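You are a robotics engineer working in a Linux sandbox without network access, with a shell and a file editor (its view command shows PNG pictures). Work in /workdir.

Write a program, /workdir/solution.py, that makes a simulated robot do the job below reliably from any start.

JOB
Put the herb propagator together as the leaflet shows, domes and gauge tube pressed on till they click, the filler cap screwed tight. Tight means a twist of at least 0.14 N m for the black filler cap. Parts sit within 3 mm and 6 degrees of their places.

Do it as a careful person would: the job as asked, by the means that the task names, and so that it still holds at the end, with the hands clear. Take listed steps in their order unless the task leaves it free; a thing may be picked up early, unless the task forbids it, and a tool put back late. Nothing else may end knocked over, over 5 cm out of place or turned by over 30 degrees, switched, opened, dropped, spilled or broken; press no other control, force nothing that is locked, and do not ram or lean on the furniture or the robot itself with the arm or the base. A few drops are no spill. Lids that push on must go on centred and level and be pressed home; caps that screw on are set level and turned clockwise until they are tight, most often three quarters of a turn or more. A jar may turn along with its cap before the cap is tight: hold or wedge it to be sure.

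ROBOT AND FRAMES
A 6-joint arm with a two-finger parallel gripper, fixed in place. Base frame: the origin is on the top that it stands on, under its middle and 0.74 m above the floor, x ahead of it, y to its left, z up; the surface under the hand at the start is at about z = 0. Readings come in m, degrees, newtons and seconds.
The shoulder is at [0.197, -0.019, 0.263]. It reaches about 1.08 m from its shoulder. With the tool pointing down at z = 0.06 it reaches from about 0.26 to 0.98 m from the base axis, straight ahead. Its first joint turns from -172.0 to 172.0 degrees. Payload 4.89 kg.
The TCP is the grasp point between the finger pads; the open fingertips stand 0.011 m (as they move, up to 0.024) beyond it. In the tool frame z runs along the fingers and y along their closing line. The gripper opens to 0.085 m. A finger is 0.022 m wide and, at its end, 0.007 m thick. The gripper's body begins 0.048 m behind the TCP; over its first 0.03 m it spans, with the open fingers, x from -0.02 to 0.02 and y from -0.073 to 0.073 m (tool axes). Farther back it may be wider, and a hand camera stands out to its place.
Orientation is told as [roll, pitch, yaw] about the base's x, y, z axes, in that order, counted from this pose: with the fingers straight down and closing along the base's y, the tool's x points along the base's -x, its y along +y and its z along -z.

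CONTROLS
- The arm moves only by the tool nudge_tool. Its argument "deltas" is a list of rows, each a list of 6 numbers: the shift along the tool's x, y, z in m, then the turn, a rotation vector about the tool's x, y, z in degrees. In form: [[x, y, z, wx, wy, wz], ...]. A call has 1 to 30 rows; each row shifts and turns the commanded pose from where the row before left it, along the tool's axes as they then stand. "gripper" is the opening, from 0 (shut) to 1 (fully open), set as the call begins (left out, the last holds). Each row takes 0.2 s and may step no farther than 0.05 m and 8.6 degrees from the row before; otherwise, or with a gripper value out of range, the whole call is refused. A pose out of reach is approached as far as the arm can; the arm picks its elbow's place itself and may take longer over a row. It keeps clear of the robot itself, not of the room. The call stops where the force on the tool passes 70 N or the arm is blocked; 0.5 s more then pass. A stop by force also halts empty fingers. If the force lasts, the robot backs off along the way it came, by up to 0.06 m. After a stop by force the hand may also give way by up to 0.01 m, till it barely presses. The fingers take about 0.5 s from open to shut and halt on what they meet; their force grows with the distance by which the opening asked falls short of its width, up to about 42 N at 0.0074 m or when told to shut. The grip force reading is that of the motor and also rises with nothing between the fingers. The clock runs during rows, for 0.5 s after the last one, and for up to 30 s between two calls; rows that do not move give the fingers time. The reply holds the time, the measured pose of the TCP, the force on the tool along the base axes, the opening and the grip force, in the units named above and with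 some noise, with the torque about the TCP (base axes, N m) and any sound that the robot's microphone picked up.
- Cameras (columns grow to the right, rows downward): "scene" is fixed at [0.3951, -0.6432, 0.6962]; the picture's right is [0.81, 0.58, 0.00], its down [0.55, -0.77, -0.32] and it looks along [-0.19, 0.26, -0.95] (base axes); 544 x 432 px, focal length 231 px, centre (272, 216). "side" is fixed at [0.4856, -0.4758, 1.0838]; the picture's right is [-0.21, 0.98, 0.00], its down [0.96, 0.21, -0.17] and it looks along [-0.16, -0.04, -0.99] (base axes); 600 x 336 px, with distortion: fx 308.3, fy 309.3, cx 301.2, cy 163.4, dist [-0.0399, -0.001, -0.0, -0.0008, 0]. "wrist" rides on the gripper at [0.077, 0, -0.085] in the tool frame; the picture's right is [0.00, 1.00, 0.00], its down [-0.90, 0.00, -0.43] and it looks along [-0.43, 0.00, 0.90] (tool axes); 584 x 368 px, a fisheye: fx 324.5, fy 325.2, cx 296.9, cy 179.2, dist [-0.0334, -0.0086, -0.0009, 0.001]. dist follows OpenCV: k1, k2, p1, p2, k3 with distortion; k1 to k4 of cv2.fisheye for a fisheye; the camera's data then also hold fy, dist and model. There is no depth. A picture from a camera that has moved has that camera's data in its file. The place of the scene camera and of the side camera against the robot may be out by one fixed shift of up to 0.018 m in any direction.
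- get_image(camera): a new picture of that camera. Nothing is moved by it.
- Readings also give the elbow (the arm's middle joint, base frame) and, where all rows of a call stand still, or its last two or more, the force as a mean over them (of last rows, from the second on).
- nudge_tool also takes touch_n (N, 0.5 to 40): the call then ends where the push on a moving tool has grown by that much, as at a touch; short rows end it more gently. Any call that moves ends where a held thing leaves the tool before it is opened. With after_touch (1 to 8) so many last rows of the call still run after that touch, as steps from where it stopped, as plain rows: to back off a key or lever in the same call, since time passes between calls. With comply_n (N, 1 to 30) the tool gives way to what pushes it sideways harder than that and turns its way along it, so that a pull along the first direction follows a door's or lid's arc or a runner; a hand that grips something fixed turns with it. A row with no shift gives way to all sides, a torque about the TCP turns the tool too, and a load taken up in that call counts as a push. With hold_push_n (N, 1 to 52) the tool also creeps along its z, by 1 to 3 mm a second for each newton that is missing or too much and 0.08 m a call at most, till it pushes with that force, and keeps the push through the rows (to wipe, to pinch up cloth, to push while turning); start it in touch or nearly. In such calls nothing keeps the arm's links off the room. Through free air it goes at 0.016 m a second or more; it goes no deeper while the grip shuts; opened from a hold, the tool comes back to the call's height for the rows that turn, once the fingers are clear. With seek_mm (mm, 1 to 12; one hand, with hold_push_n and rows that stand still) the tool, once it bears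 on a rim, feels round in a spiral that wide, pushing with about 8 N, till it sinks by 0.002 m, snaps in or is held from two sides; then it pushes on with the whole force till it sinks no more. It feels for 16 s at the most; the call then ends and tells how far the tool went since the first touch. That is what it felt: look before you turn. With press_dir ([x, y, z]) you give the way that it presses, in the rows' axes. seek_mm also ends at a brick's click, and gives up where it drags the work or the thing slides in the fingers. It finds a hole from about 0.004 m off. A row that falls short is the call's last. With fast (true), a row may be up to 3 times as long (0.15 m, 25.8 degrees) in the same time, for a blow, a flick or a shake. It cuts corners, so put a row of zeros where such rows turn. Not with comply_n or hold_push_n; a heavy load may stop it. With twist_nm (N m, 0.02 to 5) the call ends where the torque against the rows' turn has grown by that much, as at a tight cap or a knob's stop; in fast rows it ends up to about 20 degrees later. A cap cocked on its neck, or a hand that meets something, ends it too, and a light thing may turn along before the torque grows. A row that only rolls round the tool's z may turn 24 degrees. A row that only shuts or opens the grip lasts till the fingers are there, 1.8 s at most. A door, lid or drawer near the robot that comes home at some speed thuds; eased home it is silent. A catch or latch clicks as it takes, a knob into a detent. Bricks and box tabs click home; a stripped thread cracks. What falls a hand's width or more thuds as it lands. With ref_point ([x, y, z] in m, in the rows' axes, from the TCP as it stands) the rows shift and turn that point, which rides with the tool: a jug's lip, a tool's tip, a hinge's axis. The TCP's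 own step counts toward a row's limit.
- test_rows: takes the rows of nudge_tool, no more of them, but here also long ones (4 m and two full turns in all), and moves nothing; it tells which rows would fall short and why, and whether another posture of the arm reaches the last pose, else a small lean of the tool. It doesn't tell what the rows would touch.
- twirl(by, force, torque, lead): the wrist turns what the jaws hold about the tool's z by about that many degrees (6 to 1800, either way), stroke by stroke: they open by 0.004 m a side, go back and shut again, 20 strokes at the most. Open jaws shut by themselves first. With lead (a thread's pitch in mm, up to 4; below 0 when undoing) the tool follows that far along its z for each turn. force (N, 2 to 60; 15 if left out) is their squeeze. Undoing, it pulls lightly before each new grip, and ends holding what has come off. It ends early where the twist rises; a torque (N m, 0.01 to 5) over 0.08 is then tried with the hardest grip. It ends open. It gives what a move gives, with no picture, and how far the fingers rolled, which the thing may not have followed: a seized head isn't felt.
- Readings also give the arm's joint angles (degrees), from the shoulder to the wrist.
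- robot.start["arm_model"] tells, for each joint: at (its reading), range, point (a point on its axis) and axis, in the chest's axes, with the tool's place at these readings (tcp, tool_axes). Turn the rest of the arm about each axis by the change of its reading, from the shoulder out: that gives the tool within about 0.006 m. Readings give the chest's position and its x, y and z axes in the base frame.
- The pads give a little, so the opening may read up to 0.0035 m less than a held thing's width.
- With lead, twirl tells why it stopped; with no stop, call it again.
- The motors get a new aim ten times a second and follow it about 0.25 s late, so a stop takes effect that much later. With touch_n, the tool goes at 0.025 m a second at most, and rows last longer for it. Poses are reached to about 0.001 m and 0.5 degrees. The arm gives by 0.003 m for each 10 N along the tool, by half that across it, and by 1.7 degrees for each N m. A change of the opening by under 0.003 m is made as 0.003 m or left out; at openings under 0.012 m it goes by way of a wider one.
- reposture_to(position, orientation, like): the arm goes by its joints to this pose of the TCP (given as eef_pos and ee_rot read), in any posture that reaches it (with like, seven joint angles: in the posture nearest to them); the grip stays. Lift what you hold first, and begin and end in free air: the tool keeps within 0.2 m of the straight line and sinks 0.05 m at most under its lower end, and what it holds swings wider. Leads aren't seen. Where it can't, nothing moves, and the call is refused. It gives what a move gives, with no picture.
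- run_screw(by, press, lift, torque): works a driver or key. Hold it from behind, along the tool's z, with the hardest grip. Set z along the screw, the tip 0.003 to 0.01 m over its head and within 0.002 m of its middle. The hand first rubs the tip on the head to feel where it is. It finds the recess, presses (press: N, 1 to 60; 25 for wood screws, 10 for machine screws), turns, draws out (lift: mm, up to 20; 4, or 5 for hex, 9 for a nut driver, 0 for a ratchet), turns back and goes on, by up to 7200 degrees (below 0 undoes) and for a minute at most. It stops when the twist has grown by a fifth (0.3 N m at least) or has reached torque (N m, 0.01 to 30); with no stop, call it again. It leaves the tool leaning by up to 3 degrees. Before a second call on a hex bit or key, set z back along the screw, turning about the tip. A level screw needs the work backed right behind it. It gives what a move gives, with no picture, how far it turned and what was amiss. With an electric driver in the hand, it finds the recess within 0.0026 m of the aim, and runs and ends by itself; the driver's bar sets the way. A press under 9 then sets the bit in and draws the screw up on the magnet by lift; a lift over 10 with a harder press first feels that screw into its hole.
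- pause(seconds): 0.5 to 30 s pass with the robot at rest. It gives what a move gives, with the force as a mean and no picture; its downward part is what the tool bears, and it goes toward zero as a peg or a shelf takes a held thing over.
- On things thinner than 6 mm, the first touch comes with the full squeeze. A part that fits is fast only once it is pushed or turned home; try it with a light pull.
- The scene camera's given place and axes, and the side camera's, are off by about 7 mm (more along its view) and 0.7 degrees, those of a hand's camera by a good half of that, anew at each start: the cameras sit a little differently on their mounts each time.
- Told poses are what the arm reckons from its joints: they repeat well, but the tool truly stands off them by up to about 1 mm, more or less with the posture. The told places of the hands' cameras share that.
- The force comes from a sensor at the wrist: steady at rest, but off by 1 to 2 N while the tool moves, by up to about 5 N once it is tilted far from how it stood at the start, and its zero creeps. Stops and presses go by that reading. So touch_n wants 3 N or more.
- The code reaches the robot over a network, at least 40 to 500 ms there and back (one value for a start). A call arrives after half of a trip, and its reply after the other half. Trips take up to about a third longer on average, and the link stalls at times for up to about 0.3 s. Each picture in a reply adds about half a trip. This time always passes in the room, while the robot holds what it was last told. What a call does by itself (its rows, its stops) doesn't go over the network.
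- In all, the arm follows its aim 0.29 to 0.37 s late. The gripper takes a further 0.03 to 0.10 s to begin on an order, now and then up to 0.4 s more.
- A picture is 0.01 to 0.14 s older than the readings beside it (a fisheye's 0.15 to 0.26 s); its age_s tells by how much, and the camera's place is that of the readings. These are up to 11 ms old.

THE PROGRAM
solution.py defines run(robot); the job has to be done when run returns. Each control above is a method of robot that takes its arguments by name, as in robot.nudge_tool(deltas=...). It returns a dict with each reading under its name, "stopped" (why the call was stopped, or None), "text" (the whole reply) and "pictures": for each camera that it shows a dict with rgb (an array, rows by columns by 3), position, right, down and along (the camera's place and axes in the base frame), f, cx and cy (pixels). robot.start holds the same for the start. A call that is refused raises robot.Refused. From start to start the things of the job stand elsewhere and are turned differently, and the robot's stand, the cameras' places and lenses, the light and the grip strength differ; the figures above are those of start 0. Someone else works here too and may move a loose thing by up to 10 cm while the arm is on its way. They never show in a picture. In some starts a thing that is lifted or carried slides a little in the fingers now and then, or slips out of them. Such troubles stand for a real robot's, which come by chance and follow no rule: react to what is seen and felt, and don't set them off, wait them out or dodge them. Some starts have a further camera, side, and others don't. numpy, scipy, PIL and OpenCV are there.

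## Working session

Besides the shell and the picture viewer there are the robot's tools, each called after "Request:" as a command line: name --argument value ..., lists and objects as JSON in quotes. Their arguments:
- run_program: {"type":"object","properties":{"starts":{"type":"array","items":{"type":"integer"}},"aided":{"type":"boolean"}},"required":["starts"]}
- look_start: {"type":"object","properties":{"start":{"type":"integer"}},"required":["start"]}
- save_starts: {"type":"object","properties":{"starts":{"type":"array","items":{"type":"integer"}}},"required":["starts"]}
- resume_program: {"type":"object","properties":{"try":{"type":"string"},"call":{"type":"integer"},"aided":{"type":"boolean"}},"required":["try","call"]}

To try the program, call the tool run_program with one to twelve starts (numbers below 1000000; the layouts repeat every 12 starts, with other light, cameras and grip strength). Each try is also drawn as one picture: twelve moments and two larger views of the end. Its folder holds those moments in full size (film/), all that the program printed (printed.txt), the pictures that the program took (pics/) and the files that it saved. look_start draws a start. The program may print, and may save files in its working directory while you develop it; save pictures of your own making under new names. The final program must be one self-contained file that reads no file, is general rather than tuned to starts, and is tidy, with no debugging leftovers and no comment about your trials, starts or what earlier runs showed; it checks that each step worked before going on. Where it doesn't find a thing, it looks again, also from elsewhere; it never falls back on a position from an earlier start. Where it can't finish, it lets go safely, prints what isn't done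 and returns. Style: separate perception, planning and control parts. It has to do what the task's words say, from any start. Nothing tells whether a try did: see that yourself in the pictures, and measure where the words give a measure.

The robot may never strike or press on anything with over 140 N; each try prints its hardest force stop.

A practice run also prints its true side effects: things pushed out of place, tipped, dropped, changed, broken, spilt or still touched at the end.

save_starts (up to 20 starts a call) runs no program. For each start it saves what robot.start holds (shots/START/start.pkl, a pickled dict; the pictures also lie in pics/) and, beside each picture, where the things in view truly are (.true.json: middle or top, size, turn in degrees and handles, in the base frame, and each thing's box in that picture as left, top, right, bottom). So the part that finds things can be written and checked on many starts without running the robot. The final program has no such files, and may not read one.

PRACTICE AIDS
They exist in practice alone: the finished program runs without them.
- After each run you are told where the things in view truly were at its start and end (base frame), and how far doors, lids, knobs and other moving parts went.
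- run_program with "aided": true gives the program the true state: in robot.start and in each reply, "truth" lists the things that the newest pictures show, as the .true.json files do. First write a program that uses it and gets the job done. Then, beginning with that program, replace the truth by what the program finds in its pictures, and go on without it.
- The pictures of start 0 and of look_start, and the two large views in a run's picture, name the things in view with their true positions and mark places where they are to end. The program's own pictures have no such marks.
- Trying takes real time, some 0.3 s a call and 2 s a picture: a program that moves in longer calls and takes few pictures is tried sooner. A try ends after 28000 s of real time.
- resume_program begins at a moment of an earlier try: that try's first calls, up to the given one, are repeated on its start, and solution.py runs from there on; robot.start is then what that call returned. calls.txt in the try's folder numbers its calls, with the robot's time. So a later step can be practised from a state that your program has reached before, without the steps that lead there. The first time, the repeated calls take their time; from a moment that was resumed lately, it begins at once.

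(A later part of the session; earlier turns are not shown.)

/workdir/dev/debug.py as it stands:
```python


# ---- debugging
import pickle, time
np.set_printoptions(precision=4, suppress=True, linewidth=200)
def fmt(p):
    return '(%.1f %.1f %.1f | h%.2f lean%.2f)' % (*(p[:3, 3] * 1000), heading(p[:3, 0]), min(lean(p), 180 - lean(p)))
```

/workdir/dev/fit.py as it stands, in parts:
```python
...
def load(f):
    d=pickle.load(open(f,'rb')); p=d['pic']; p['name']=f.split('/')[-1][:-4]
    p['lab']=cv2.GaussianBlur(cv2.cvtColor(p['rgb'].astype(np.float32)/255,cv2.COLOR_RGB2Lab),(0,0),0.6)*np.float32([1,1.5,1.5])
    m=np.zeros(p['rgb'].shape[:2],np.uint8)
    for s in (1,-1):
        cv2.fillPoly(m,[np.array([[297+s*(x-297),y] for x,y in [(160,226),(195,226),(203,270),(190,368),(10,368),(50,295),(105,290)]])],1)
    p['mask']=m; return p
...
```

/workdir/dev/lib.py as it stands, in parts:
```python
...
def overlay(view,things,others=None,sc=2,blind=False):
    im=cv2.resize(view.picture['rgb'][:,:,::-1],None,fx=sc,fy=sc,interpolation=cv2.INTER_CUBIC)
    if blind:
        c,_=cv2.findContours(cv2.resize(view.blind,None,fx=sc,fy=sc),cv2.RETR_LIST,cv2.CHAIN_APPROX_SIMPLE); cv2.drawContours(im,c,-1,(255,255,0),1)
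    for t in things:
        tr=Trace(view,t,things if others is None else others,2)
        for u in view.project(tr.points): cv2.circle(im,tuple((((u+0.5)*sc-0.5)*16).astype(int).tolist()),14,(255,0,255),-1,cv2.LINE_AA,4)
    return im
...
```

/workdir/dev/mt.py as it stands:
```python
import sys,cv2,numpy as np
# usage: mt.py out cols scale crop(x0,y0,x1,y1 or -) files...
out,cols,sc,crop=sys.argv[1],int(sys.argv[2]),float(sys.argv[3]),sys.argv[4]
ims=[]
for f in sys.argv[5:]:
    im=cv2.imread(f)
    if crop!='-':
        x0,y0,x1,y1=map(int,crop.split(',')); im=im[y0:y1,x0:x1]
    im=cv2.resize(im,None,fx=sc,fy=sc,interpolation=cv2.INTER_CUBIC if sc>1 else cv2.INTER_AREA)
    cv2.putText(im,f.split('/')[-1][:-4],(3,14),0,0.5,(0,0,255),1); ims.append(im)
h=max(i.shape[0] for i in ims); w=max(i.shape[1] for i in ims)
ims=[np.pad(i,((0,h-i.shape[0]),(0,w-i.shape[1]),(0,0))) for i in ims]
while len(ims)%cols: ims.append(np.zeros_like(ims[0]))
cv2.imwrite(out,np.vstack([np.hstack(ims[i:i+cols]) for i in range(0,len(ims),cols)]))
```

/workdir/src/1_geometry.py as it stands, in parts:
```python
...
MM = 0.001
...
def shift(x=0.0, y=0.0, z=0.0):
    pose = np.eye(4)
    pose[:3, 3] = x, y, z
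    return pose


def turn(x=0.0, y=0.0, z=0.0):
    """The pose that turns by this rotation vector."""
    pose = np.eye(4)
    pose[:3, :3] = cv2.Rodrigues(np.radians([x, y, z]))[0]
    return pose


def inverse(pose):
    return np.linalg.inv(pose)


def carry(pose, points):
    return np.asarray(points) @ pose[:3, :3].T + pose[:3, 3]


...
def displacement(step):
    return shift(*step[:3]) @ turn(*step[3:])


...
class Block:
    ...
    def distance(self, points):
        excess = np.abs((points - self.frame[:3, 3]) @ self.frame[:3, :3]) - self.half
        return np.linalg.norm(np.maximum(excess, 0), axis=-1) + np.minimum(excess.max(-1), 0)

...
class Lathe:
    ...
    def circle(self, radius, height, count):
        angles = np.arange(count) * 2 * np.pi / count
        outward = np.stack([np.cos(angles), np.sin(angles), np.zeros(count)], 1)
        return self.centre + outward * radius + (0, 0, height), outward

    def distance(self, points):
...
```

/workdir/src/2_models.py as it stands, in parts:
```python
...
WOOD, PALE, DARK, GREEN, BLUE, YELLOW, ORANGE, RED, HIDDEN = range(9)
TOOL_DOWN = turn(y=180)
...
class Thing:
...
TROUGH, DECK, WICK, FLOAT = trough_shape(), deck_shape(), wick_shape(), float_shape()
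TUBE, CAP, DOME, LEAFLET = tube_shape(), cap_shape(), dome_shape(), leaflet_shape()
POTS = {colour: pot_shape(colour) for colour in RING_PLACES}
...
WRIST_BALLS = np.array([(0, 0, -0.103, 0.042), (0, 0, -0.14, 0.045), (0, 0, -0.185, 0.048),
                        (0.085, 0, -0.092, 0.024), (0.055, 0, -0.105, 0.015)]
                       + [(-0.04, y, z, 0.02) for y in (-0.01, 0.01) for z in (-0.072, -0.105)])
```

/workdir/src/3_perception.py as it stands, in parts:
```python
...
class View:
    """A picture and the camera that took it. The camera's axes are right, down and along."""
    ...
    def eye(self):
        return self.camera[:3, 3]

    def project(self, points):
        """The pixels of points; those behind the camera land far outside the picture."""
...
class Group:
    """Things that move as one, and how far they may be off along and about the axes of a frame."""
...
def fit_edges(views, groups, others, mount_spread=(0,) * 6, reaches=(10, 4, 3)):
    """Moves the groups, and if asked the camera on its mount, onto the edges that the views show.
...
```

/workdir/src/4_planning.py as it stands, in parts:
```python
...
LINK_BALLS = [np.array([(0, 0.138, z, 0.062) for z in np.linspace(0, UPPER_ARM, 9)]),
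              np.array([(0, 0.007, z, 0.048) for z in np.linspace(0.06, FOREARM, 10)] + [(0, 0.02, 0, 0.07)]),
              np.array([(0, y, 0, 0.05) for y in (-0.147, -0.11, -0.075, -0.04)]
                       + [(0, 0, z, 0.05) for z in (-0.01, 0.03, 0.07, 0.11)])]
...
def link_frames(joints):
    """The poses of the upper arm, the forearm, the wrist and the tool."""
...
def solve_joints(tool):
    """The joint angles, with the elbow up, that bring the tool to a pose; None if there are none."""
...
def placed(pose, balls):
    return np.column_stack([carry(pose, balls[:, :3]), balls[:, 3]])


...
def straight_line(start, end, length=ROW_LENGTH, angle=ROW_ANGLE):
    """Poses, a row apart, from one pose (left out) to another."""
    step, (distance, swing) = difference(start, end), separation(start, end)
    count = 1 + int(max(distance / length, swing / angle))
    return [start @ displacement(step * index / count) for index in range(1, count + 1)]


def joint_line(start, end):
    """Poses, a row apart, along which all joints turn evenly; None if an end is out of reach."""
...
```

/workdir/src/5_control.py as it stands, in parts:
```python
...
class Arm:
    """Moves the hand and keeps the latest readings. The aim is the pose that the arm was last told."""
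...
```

View /workdir/dev/a.png

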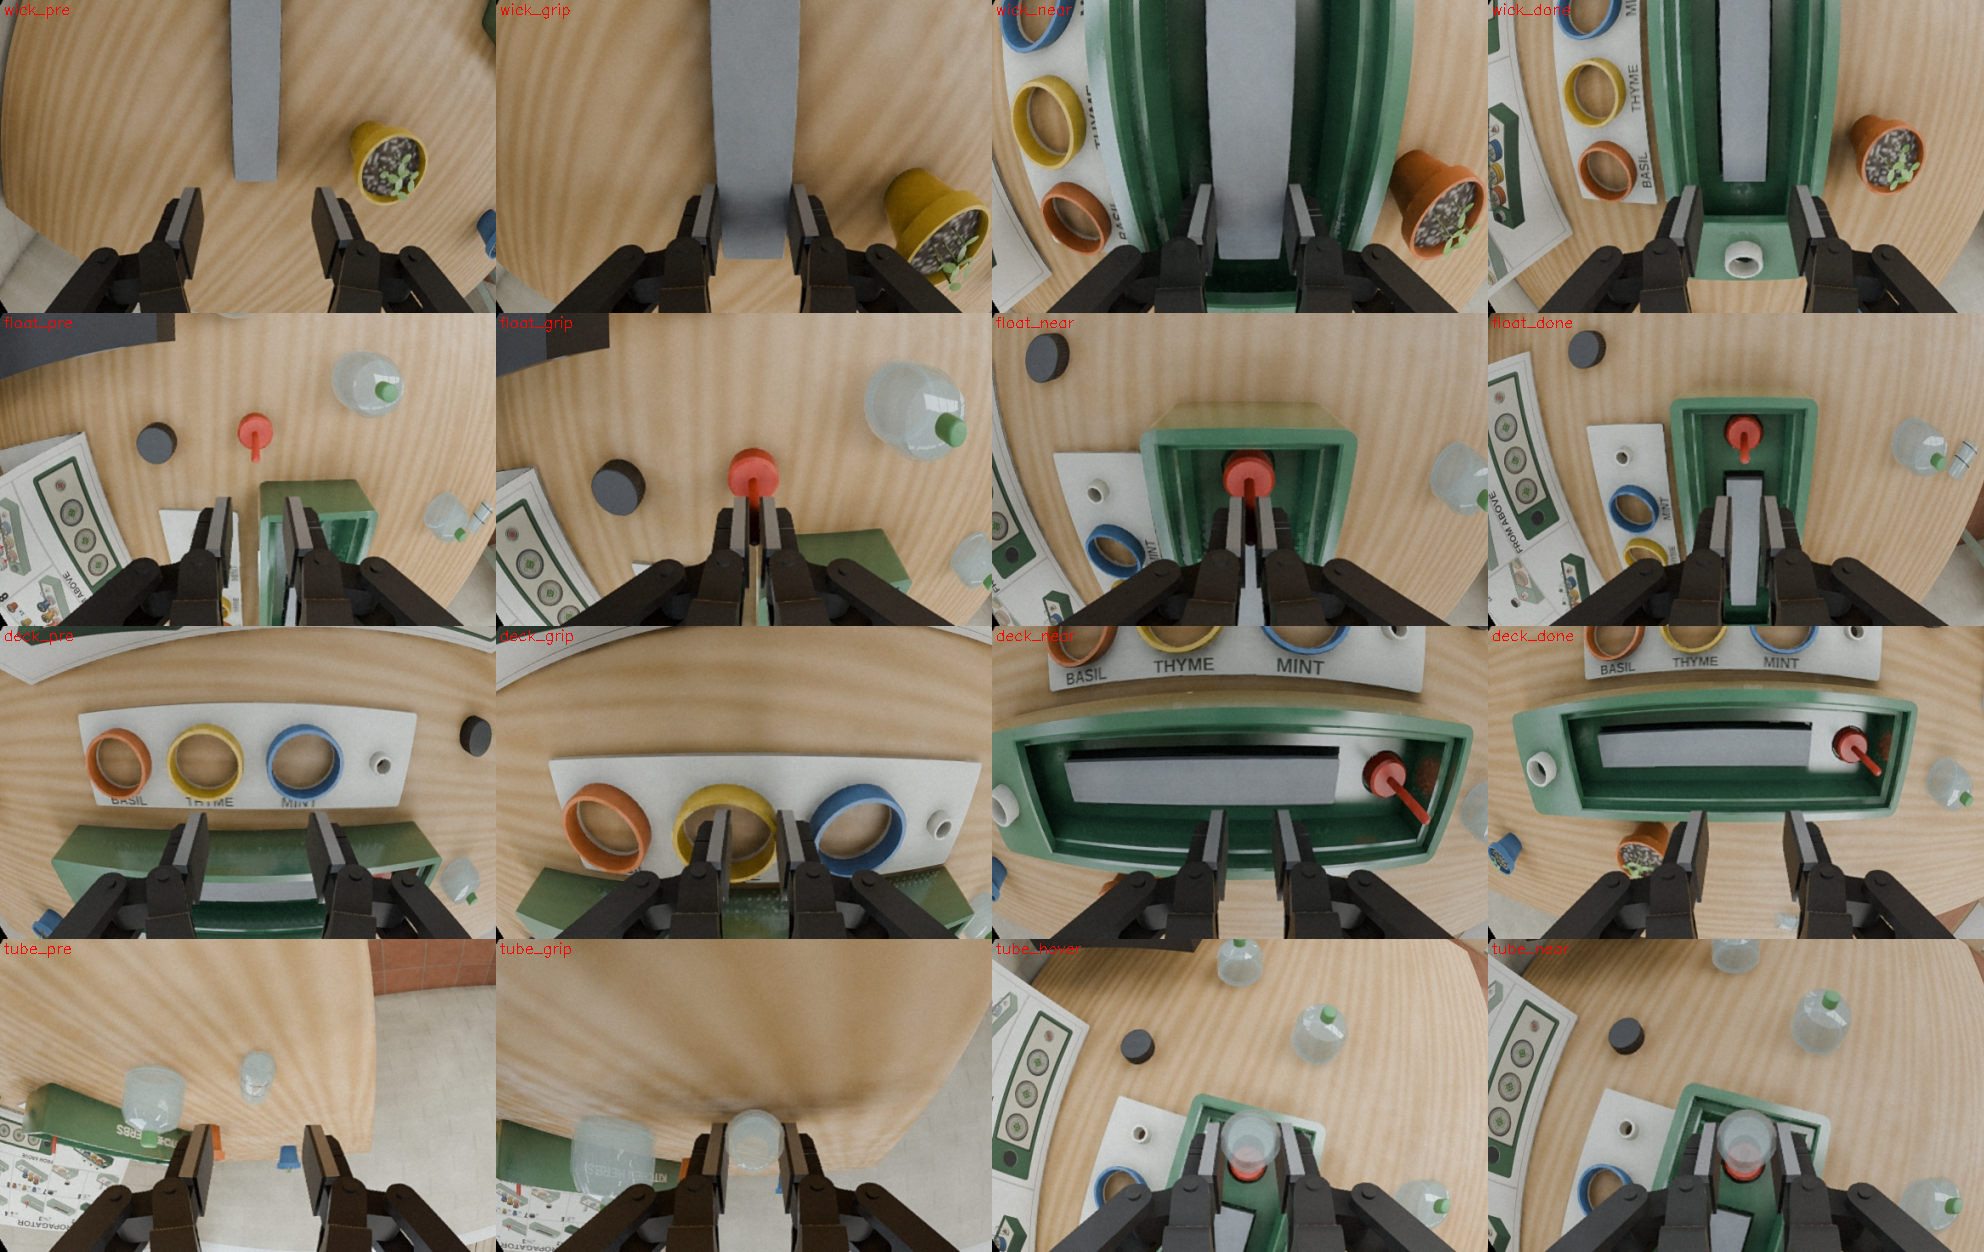

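```bash
cd /workdir; cat > dev/t.py <<'E'
exec(open('dev/lib.py').read())
exec(open('dev/debug.py').read())
V=pickle.load(open('dev/V7b.pkl','rb'))
mount=displacement([V['hx']*MM,V['hy']*MM,V['hz']*MM,V['ha'],V['hb'],V['hc']])
def L(n):
    d=pickle.load(open(f'runs/007_start7/{n}.pkl','rb')); return View(d['pic'],mount,d['width'])
T = lambda n, s, x, y, h=0: Thing(n, s, shift(x * MM, y * MM) @ turn(z=h))
tr=T('trough', TROUGH, 259.7, -521.7, 91.22)
ims=[]
for n in 'wick_near wick_done float_pre float_hover float_done deck_pre deck_grip deck_hover tube_hover'.split():
    v=L(n); out=n
    for x,y in ((140.65,-518.4),(153.6,-497.4)):
        dk=T('deck', DECK, x,y, 90.09)
        s=fit_edges([v],[Group([dk],dk.pose,(.003,.003,0,0,0,1))],[tr]); out+=f' | {fmt(dk.pose)} {s[dk][0]} {s[dk][1]:.2f}'
    lf = Thing('leaflet', LEAFLET, shift(-.048, -.51) @ turn(z=6) @ shift(.0965))
    s=fit_edges([v],[Group([lf],lf.pose,(.003,.003,0,0,0,1))],[tr]); out+=f' || {fmt(lf.pose)} {s[lf][0]} {s[lf][1]:.2f}'
    print(out); ims.append(overlay(v,[lf],[tr],sc=1))
cv2.imwrite('dev/a.png',np.vstack([np.hstack(ims[i:i+3]) for i in (0,3,6)]))
E
python3 dev/t.py; ls runs/007_start7/film
```

```text
wick_near | (140.4 -519.0 0.0 | h90.08 lean0.00) 234 0.89 | (151.7 -497.3 0.0 | h89.55 lean0.00) 203 0.28 || (43.0 -504.2 0.0 | h5.32 lean0.00) 23 1.00
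wick_done | (140.7 -518.6 0.0 | h90.02 lean0.00) 269 0.96 | (156.3 -495.5 0.0 | h90.62 lean0.00) 213 0.24 || (41.7 -503.9 0.0 | h5.59 lean0.00) 52 0.90
float_pre | (141.0 -517.6 0.0 | h90.03 lean0.00) 38 1.00 | (162.7 -495.4 0.0 | h90.36 lean0.00) 110 0.25 || (43.7 -502.0 0.0 | h5.67 lean0.00) 31 1.00
float_hover | (140.8 -518.4 0.0 | h89.99 lean0.00) 170 0.94 | (151.8 -504.2 0.0 | h90.26 lean0.00) 162 0.27 || (42.2 -500.4 0.0 | h5.18 lean0.00) 46 1.00
float_done | (140.8 -517.9 0.0 | h90.03 lean0.00) 167 0.99 | (155.4 -503.8 0.0 | h89.82 lean0.00) 160 0.21 || (42.3 -500.1 0.0 | h5.17 lean0.00) 45 1.00
deck_pre | (140.9 -518.6 0.0 | h89.96 lean0.00) 339 0.98 | (160.5 -494.6 0.0 | h90.52 lean0.00) 316 0.23 || (45.0 -500.2 0.0 | h5.19 lean0.00) 44 0.93
deck_grip | (137.1 -522.2 0.0 | h90.18 lean0.00) 278 0.17 | (153.9 -498.2 0.0 | h90.10 lean0.00) 250 0.86 || (44.5 -500.3 0.0 | h5.21 lean0.00) 24 1.00
deck_hover | (137.7 -517.9 0.0 | h89.81 lean0.00) 87 0.21 | (153.8 -497.6 0.0 | h90.12 lean0.00) 153 0.98 || (48.0 -499.9 0.0 | h6.00 lean0.00) 0 0.00
tube_hover | (144.2 -515.4 0.0 | h89.72 lean0.00) 53 0.23 | (153.9 -497.7 0.0 | h90.11 lean0.00) 56 1.00 || (41.9 -498.4 0.0 | h5.20 lean0.00) 58 1.00
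00_0s.png
01_12s.png
02_18s.png
03_35s.png
04_41s.png
05_54s.png
06_64s.png
07_76s.png
08_82s.png
09_98s.png
10_108s.png
11_115s.png
```

View /workdir/runs/007_start7/film.png

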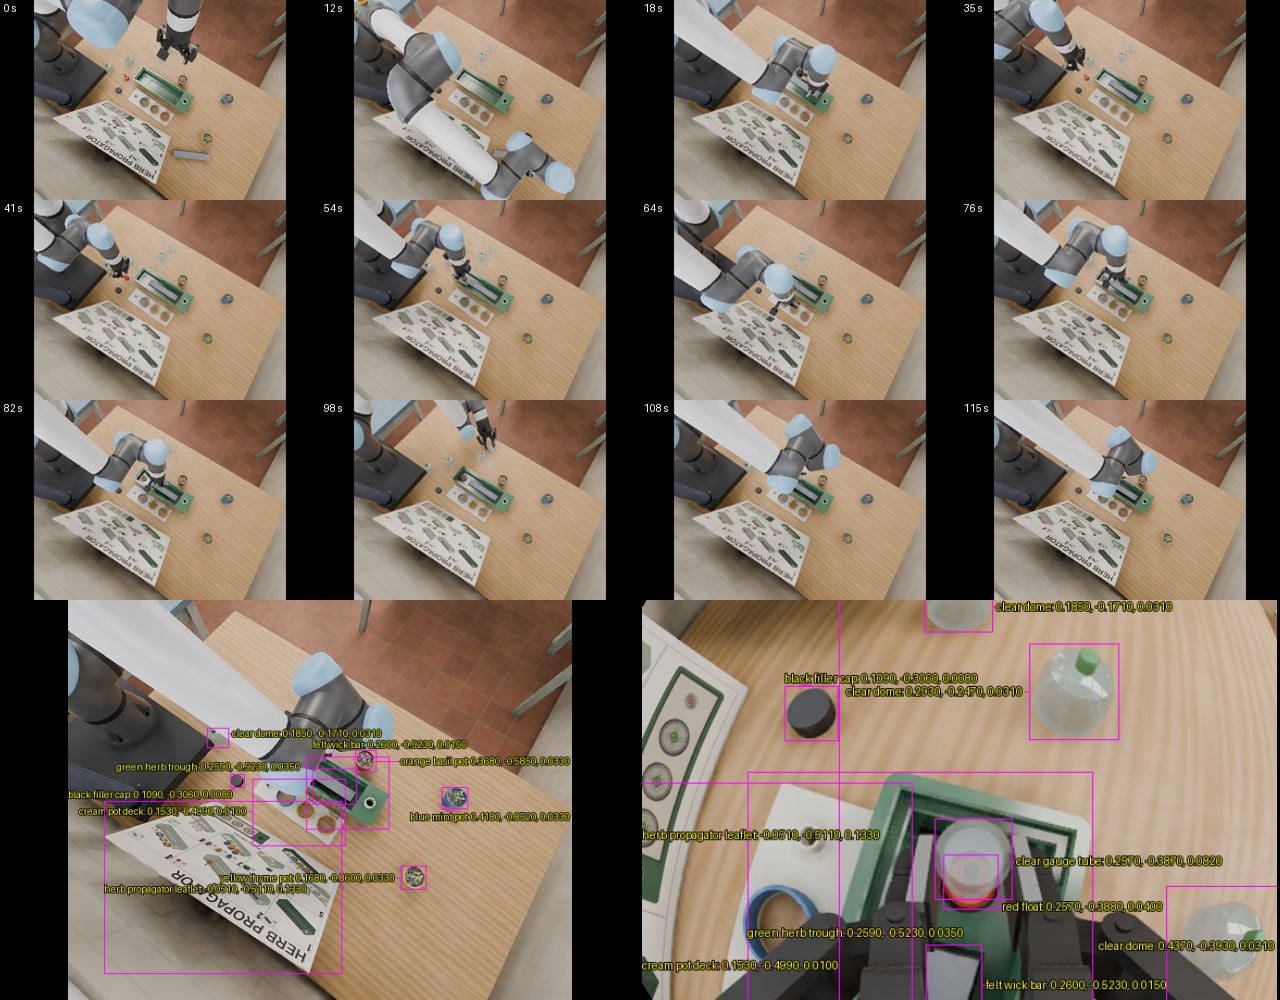

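```bash
cd /workdir; cat > dev/t.py <<'E'
exec(open('dev/lib.py').read())
exec(open('dev/debug.py').read())
S=pickle.load(open('shots/7/start.pkl','rb'))
class R: start=S
a=Arm(R); print(fmt(a.pose))
lf = Thing('leaflet', LEAFLET, shift(-.048, -.51) @ turn(z=6) @ shift(.0965))
pre=shift(.0833,-.8981,.1139)@turn(z=118.7-180)@TOOL_DOWN
hov=shift(.261,-.5817,.1144)@turn(z=91.22-180)@TOOL_DOWN
for p in [a.pose]+joint_line(a.pose,pre)+straight_line(pre,pre@shift(z=.08),.02)+joint_line(pre,hov):
    j=solve_joints(p); fr=link_frames(j)
    g=[(lf.distance(placed(f,b)[:,:3],1)-b[:,3]) for f,b in zip(fr,LINK_BALLS)]
    print(fmt(p),j.round(0),[(int(x.argmin()),round(x.min()*1000)) for x in g])
E
python3 dev/t.py; python3 dev/mt.py dev/b.png 2 1.7 - runs/007_start7/film/0[0-2]*.png; grep -h -A12 leaflet shots/7/pics/*.true.json | head -40 | tr -d ' \n'
```

```text
(315.3 -528.0 297.5 | h180.00 lean0.10)
(315.3 -528.0 297.5 | h180.00 lean0.10) [-77.  14.  96. 110.  90. -77.] [(0, 368), (9, 343), (0, 327)]
(306.8 -570.4 294.5 | h174.86 lean0.09) [-79.  19.  90. 109.  90. -74.] [(0, 365), (9, 334), (0, 318)]
(295.9 -611.5 288.9 | h169.74 lean0.08) [-81.  23.  85. 108.  90. -70.] [(0, 363), (9, 321), (0, 306)]
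(282.8 -651.0 280.7 | h164.64 lean0.07) [-82.  28.  79. 107.  90. -67.] [(0, 360), (9, 305), (0, 290)]
(267.5 -688.7 270.1 | h159.56 lean0.07) [-84.  33.  73. 106.  90. -64.] [(1, 356), (9, 286), (0, 271)]
(250.1 -724.4 257.3 | h154.48 lean0.06) [-86.  37.  68. 105.  90. -60.] [(2, 348), (9, 265), (0, 250)]
(230.8 -757.7 242.3 | h149.41 lean0.05) [-87.  42.  62. 104.  90. -57.] [(3, 336), (9, 240), (0, 226)]
(209.8 -788.5 225.2 | h144.34 lean0.04) [-89.  47.  56. 103.  90. -53.] [(4, 323), (9, 214), (0, 200)]
(184.8 -819.2 204.3 | h138.77 lean0.03) [-91.  52.  50. 102.  90. -49.] [(4, 306), (9, 182), (0, 169)]
(158.1 -846.3 181.4 | h133.19 lean0.02) [-92.  57.  44. 101.  90. -46.] [(5, 288), (9, 150), (0, 137)]
(130.0 -869.5 156.5 | h127.60 lean0.01) [-94.  62.  37.  99.  90. -42.] [(5, 268), (9, 119), (0, 107)]
(100.8 -888.8 130.1 | h122.00 lean0.01) [-96.  67.  31.  98.  90. -38.] [(5, 248), (8, 86), (0, 78)]
(83.3 -898.1 113.9 | h118.70 lean0.00) [-97.  70.  27.  98.  90. -36.] [(7, 234), (8, 66), (0, 62)]
(83.3 -898.1 97.9 | h118.70 lean0.00) [-97.  71.  28.  99.  90. -36.] [(7, 231), (8, 53), (0, 49)]
(83.3 -898.1 81.9 | h118.70 lean0.00) [-97.  72.  29. 101.  90. -36.] [(8, 228), (8, 42), (0, 38)]
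(83.3 -898.1 65.9 | h118.70 lean0.00) [-97.  72.  30. 102.  90. -36.] [(8, 224), (8, 31), (0, 28)]
(83.3 -898.1 49.9 | h118.70 lean0.00) [-97.  73.  30. 104.  90. -36.] [(8, 220), (8, 22), (0, 20)]
(83.3 -898.1 33.9 | h118.70 lean0.00) [-97.  74.  30. 105.  90. -36.] [(8, 216), (8, 15), (0, 15)]
(110.7 -878.8 116.9 | h115.39 lean0.00) [-95.  65.  36. 102.  90. -31.] [(5, 255), (9, 80), (0, 67)]
(136.2 -855.1 119.1 | h112.22 lean0.00) [-94.  61.  45. 106.  90. -26.] [(5, 272), (9, 92), (0, 76)]
(159.7 -827.4 120.6 | h109.17 lean0.00) [-92.  57.  54. 110.  90. -22.] [(5, 289), (9, 106), (0, 89)]
(181.2 -796.3 121.3 | h106.22 lean0.00) [-91.  52.  62. 114.  90. -17.] [(4, 304), (9, 124), (0, 106)]
(200.5 -762.4 121.4 | h103.36 lean0.00) [-90.  48.  70. 118.  90. -13.] [(4, 317), (9, 140), (0, 122)]
(217.7 -726.0 120.9 | h100.58 lean0.00) [-88.  44.  77. 121.  90.  -9.] [(3, 330), (9, 156), (0, 137)]
(232.7 -687.5 119.7 | h97.87 lean0.00) [-87.  40.  85. 125.  90.  -5.] [(3, 340), (9, 169), (0, 150)]
(245.5 -647.2 118.0 | h95.22 lean0.00) [-85.  37.  92. 129.  90.  -1.] [(2, 349), (9, 180), (0, 161)]
(256.1 -605.3 115.8 | h92.63 lean0.00) [-84.  33.  99. 132.  90.   3.] [(1, 355), (9, 189), (0, 170)]
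(261.0 -581.7 114.4 | h91.22 lean0.00) [-84.  31. 103. 134.  90.   5.] [(1, 358), (9, 193), (0, 174)]
{"time_s":0.0,"things":[{"name":"greenherbtrough","centre":[0.259,-0.523,0.035],"size":[0.35,0.105,0.07],"yaw":91.0,"tilt":0,"foot_top_z":[0.0,0.07],"box":[213,142,346,247]},{"name":"feltwickbar","centre":[0.053,-0.847,0.009],"size":[0.19,0.034,0.018],"yaw":-61.0,"tilt":0,"foot_top_z":[0.0,0.019],"box":[299,323,380,348]},{"name":"redfloat","centre":[0.2,-0.296,0.034],"size":[0.03,0.03,0.068],"yaw":-106.0,"tilt":0,"foot_top_z":[0.0,0.068],"box":[193,158,206,174]},{"name":"creampotdeck","centre":[0.14,-0.52,0.01],"size":[0.274,0.085,0.019],"yaw":90.0,"tilt":0,"foot_top_z":[0.0,0.019],"box":[202,191,303,273]},{"name":"orangebasilpot","centre":[0.368,-0.585,0.033],"size":[0.056,0.056,0.066],"yaw":84.0,"tilt":0,"foot_top_z":[0.0,0.066],"box":[310,162,332,185]},{"name":"yellowthymepot","centre":[0.168,-0.86,0.033],"size":[0.056,0.056,0.066],"yaw":111.0,"tilt":0,"foot_top_z":[0.0,0.066],"box":[359,287,386,312]},{"name":"bluemintpot","centre":[0.418,-0.852,0.033],"size":[0.056,0.056,0.066],"yaw":-3.0,"tilt":0,"foot_top_z":[0.0,0.066],"box":[403,202,431,225]},{"name":"cleardome","centre":[0.293,-0.247,0.031],"size":[0.056,0.056,0.062],"yaw":-136.0,"tilt":0,"foot_top_z":[0.0,0.062],"box":[196,122,216,145]},{"name":"cleardome","centre":[0.185,-0.171,0.031],"size":[0.056,0.056,0.062],"yaw":118.0,"tilt":0,"foot_top_z":[0.0,0.062],"box":[150,136,173,159]},{"name":"cleardome","centre":[0.437,-0.393,0.031],"size":[0.056,0.056,0.062],"yaw":-146.0,"tilt":0,"foot_top_z":[0.0,0.062],"box":[267,123,282,135]},{"name":"cleargaugetube","centre":[0.524,-0.408,0.013],"size":[0.025,0.025,0.05],"yaw":-104.0,"tilt":90,"foot_top_z":[0.0,0.025],"box":[292,101,305,115]},{"name":"blackfillercap","centre":[0.109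,-0.306,0.008],"size":[0.036,0.036,0.016],"yaw":169.0,"tilt":0,"foot_top_z":[0.0,0.016],"box":[175,188,190,202]},{"name":"herbpropagatorleaflet","centre":[-0.048,-0.51,0.133],"size":[0.42,0.193,0.265],"yaw":96.0,"tilt":0,"foot_top_z":[0.0,0.265],"box":[40,216,295,398]}]}--{"time_s":0.0,"things":[{"name":"greenherbtrough","centre":[0.259,-0.523,0.035],"size":[0.35,0.105,0.07],"yaw":91.0,"tilt":0,"foot_top_z":[0.0,0.07],"box":[248,155,325,213]},{"name":"feltwickbar","centre":[0.053,-0.847,0.009],"size":[0.19,0.034,0.018],"yaw":-61.0,"tilt":0,"foot_top_z":[0.0,0.019],"box":[289,262,341,279]},{"name":"redfloat","centre":[0.2,-0.296,0.034],"size":[0.03,0.03,0.068],"yaw":-106.0,"tilt":0,"foot_top_z":[0.0,0.068],"box":[219,146,224,153]},{"name":"creampotdeck","centre":[0.14,-0.52,0.01],"size":[0.274,0.085,0.019],"yaw":90.0,"tilt":0,"foot_top_z":[0.0,0.019],"box":[236,174,295,229]},{"name":"orangebasilpot","centre":[0.368,-0.585,0.033],"size":[0.056,0.056,0.066],"yaw":84.0,"tilt":0,"foot_top_z":[0.0,0.066],"box":[303,153,319,169]},{"name":"yellowthymepot","centre":[0.168,-0.86,0.033],"size":[0.056,0.056,0.066],"yaw":111.0,"tilt":0,"foot_top_z":[0.0,0.066],"box":[330,242,345,258]},{"name":"bluemintpot","centre":[0.418,-0.852,0.033],"size":[0.056,0.056,0.066],"yaw":-3.0,"tilt":0,"foot_top_z":[0.0,0.066],"box":[369,186,385,202]},{"name":"cleardome","centre":[0.293,-0.247,0.031],"size":[0.056,0.056,0.062],"yaw":-136.0,"tilt":0,"foot_top_z":[0.0,0.062],"box":[220,115,229,128]},{"name":"cleardome","centre":[0.185,-0.171,0.031],"size":[0.056,0.056,0.062],"yaw":118.0,"tilt":0,"foot_top_z":[0.0,0.062],"box":[186,125,203,141]},{"name":"cleardome","centre":[0.437,-0.393,0.031],"size":[0.056,0.056,0.062],"yaw":-146.0,"tilt":0,"foot_top_z":[0.0,0.062],"box":[274,108,289,123]},{"name":"cleargaugetube","centre":[0.524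,-0.408,0.013],"size":[0.025,0.025,0.05],"yaw":-104.0,"tilt":90,"foot_top_z":[0.0,0.025],"box":[293,93,304,108]},{"name":"blackfillercap","centre":[0.109,-0.306,0.008],"size":[0.036,0.036,0.016],"yaw":169.0,"tilt":0,"foot_top_z":[0.0,0.016]},{"name":"herbpropagatorleaflet","centre":[-0.048,-0.51,0.133],"size":[0.42,0.193,0.265],"yaw":96.0,"tilt":0,"foot_top_z":[0.0,0.265],"box":[146,186,288,298]}]}--{"time_s":0.0,"things":[{"name":"greenherbtrough","centre":[0.259,-0.523,0.035],"size":[0.35,0.105,0.07],"yaw":91.0,"tilt":0,"foot_top_z":[0.0,0.07],"box":[128,14,480,118]},{"name":"feltwickbar","centre":[0.053,-0.847,0.009],"size":[0.19,0.034,0.018],"yaw":-61.0,"tilt":0,"foot_top_z":[0.0,0.019],"box":[17,-118,140,5]},{"name":"redfloat","centre":[0.2,-0.296,0.034],"size":[0.03,0.03,0.068],"yaw":-106.0,"tilt":0,"foot_top_z":[0.0,0.068],"box":[469,7,516,42]},{"name":"creampotdeck","centre":[0.14,-0.52,0.01],"size":[0.274,0.085,0.019],"yaw":90.0,"tilt":0,"foot_top_z":[0.0,0.019],"box":[177,-68,438,2]},{"name":"orangebasilpot","centre":[0.368,-0.585,0.033],"size":[0.056,0.056,0.066],"yaw":84.0,"tilt":0,"foot_top_z":[0.0,0.066],"box":[224,126,275,179]},{"name":"yellowthymepot","centre":[0.168,-0.86,0.033],"size":[0.056,0.056,0.066],"yaw":111.0,"tilt":0,"foot_top_z":[0.0,0.066],"box":[21,-18,83,48]},{"name":"bluemintpot","centre":[0.418,-0.852,0.033],"size":[0.056,0.056,0.066],"yaw":-3.0,"tilt":0,"foot_top_z":[0.0,0.066],"box":[59,167,100,211]},{"name":"cleardome","centre":[0.293,-0.247,0.031],"size":[0.056,0.056,0.062],"yaw":-136.0,"tilt":0,"foot_top_z":[0.0,0.062],"box":[487,71,535,123]},{"name":"cleardome","centre":[0.185,-0.171,0.031],"size":[0.056,0.056,0.062],"yaw":118.0,"tilt":0,"foot_top_z":[0.0,0.062],"box":[527,2,582,63]},{"name":"cleardome","centre":[0.437,-0.393,0.031],"size":[0.056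,0.056,0.062],"yaw":-146.0,"tilt":0,"foot_top_z":[0.0,0.062],"box":[380,172,425,220]},{"name":"cleargaugetube","centre":[0.524,-0.408,0.013],"size":[0.025,0.025,0.05],"yaw":-104.0,"tilt":90,"foot_top_z":[0.0,0.025],"box":[364,232,400,260]},{"name":"blackfillercap","centre":[0.109,-0.306,0.008],"size":[0.036,0.036,0.016],"yaw":169.0,"tilt":0,"foot_top_z":[0.0,0.016],"box":[455,-63,498,-22]},{"name":"herbpropagatorleaflet","centre":[-0.048,-0.51,0.133],"size":[0.42,0.193,0.265],"yaw":96.0,"tilt":0,"foot_top_z":[0.0,0.265],"box":[67,-135,550,-34]}]}
```

View /workdir/dev/b.png

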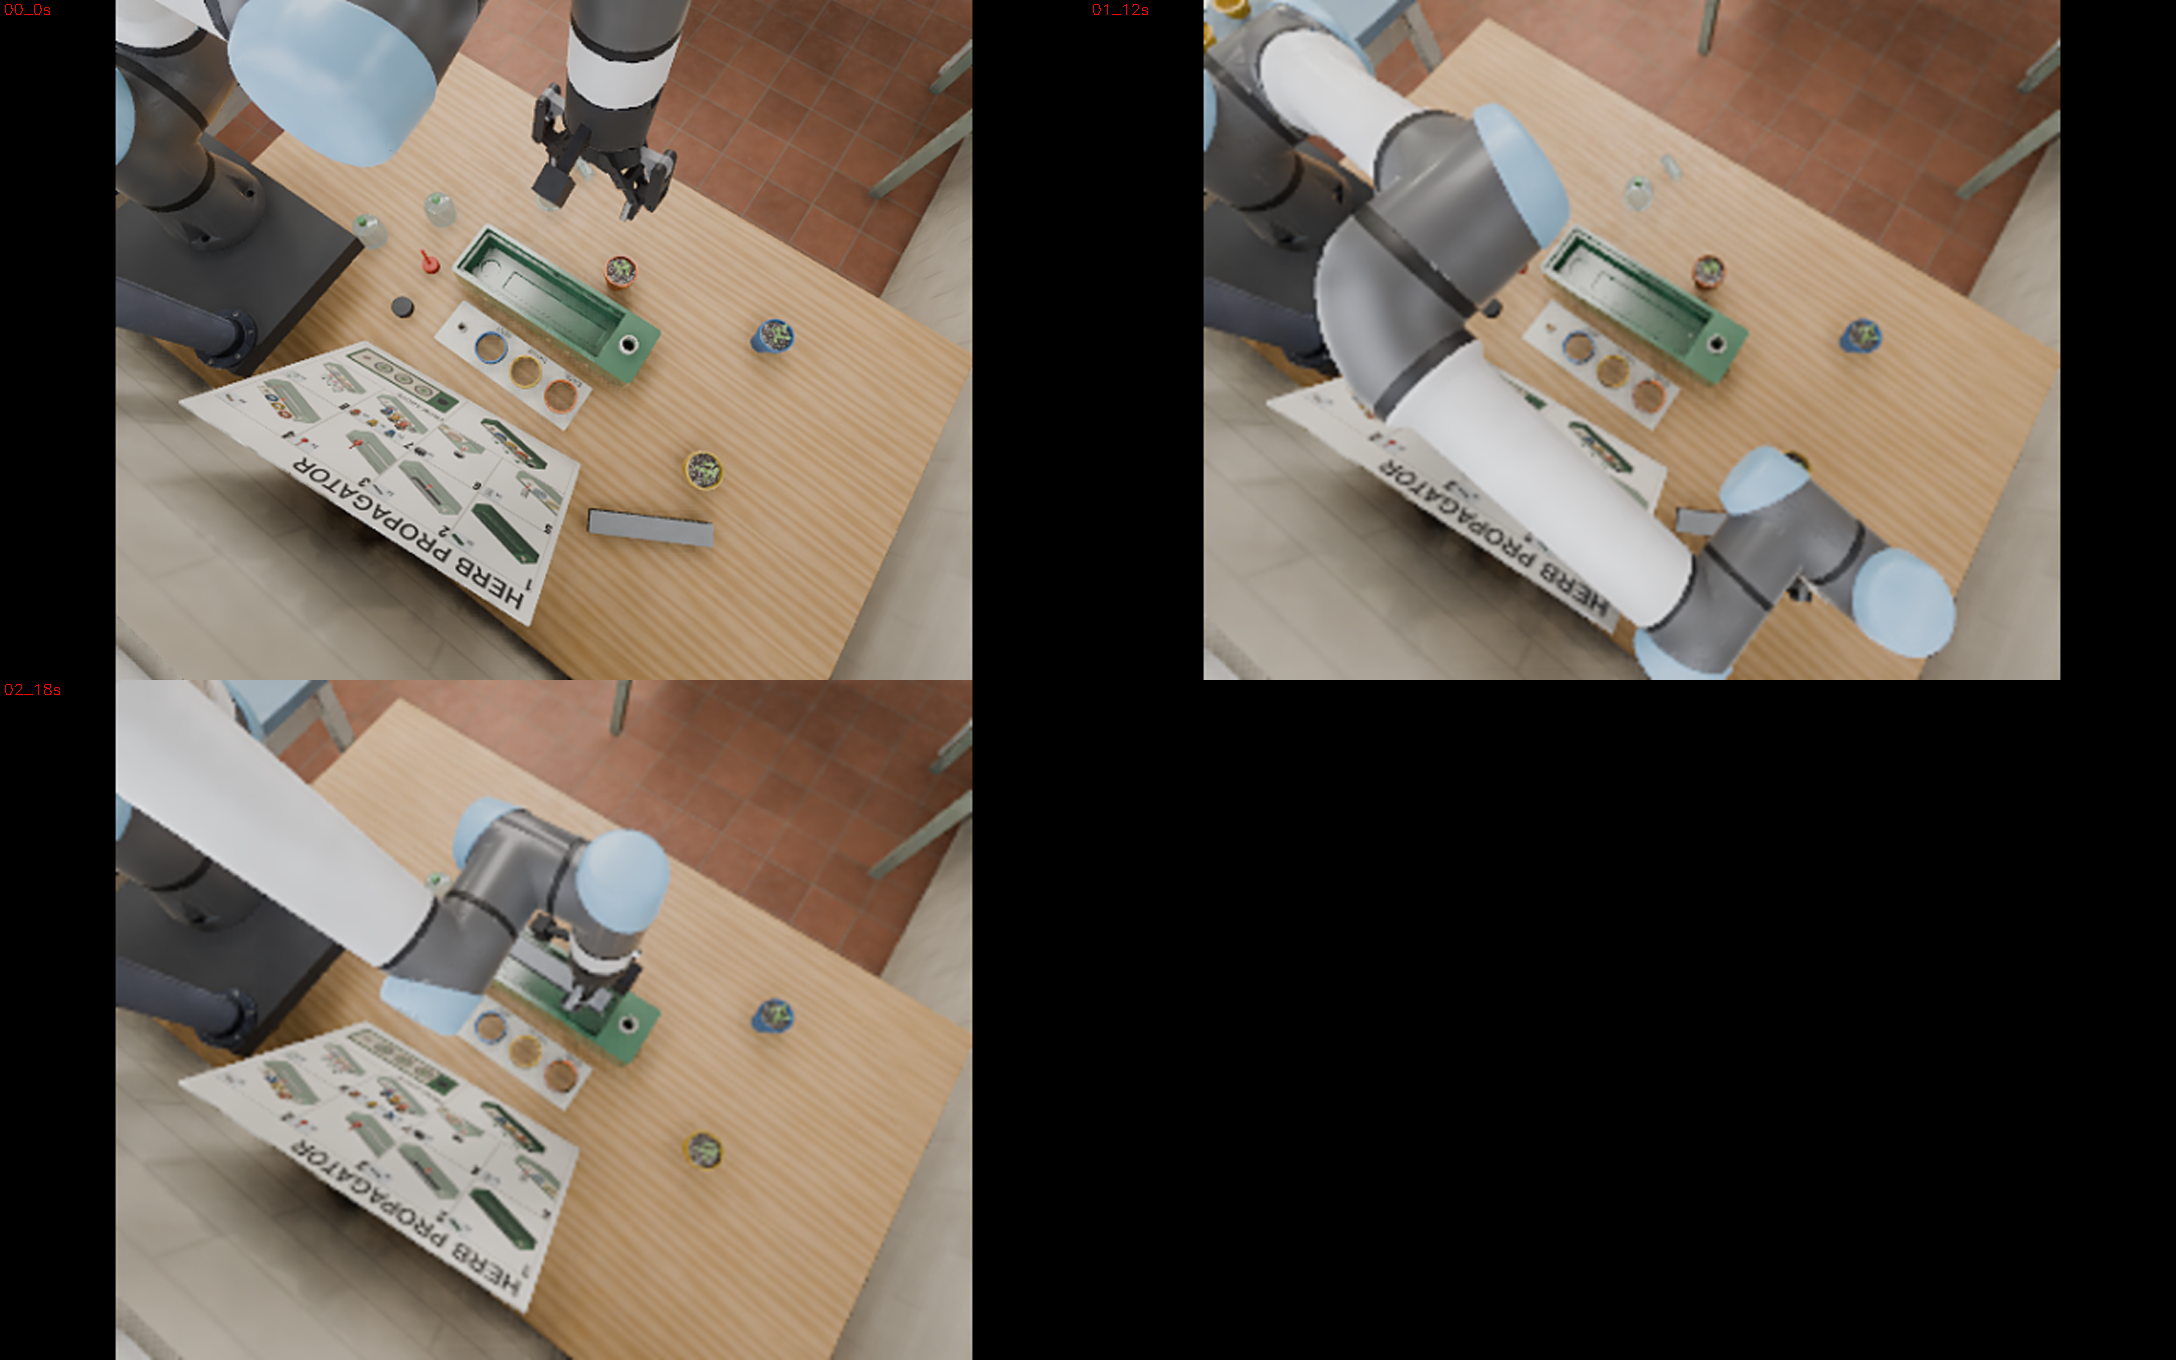

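```bash
cd /workdir; cat > dev/t.py <<'E'
exec(open('dev/lib.py').read())
exec(open('dev/debug.py').read())
S=pickle.load(open('shots/7/start.pkl','rb'))
pic=S['pictures']['scene']; print(pic['rgb'].shape, cv2.imread('runs/007_start7/film/01_12s.png').shape, {k:v for k,v in pic.items() if k!='rgb'})
v=View(pic)
T = lambda n, s, x, y, h=0: Thing(n, s, shift(x * MM, y * MM) @ turn(z=h))
tr,dk,wk=T('trough', TROUGH, 259, -523, 91.22),T('deck', DECK, 140, -520, 90.09),T('wick', WICK, 53, -847, -61.3)
ps=[T('p', POTS[BLUE], 418, -852), T('p', POTS[YELLOW], 168, -860),T('c',CAP,109,-306),T('d', DOME, 293, -247)]
al=[tr,dk,wk]+ps
print(fit_edges([v],[Group(al,np.eye(4),(0,)*6)],al,(.007,.007,.007,.7,.7,.7)).values())
lf = Thing('leaflet', LEAFLET, shift(-.048, -.51) @ turn(z=6) @ shift(.0965))
im0=overlay(v,[lf,tr,dk,wk],sc=2)
f=cv2.imread('runs/007_start7/film/01_12s.png'); h,w=pic['rgb'].shape[:2]; k=f.shape[0]/h; x0=int((f.shape[1]-w*k)/2)
im=cv2.resize(f[:,x0:f.shape[1]-x0],(2*w,2*h),interpolation=cv2.INTER_CUBIC)
for fr,b in zip(link_frames([-97.0,74.3,30.8,105.1,90.3,-35.8]),LINK_BALLS+[WRIST_BALLS]):
    for c in placed(fr,b):
        u=v.project(c[:3])*2; r=c[3]*pic['f']/carry(inverse(v.camera),c[:3])[2]*2
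        cv2.circle(im,(int(u[0]),int(u[1])),int(r),(0,0,255),1)
cv2.imwrite('dev/a.png',np.hstack([im0,im]))
E
python3 dev/t.py
```

```text
(432, 544, 3) (400, 640, 3) {'position': array([ 0.0552, -0.6462,  0.6956]), 'right': array([ 0.5836, -0.8121,  0.    ]), 'down': array([-0.7872, -0.5657, -0.2456]), 'along': array([ 0.1995,  0.1433, -0.9694]), 'f': 264.6, 'cx': 272.0, 'cy': 216.0, 'age_s': 0.066}
dict_values([(152, np.float64(1.0)), (328, np.float64(0.850609756097561)), (64, np.float64(1.0)), (92, np.float64(0.8586956521739131)), (77, np.float64(0.935064935064935)), (35, np.float64(1.0)), (79, np.float64(1.0))])
```

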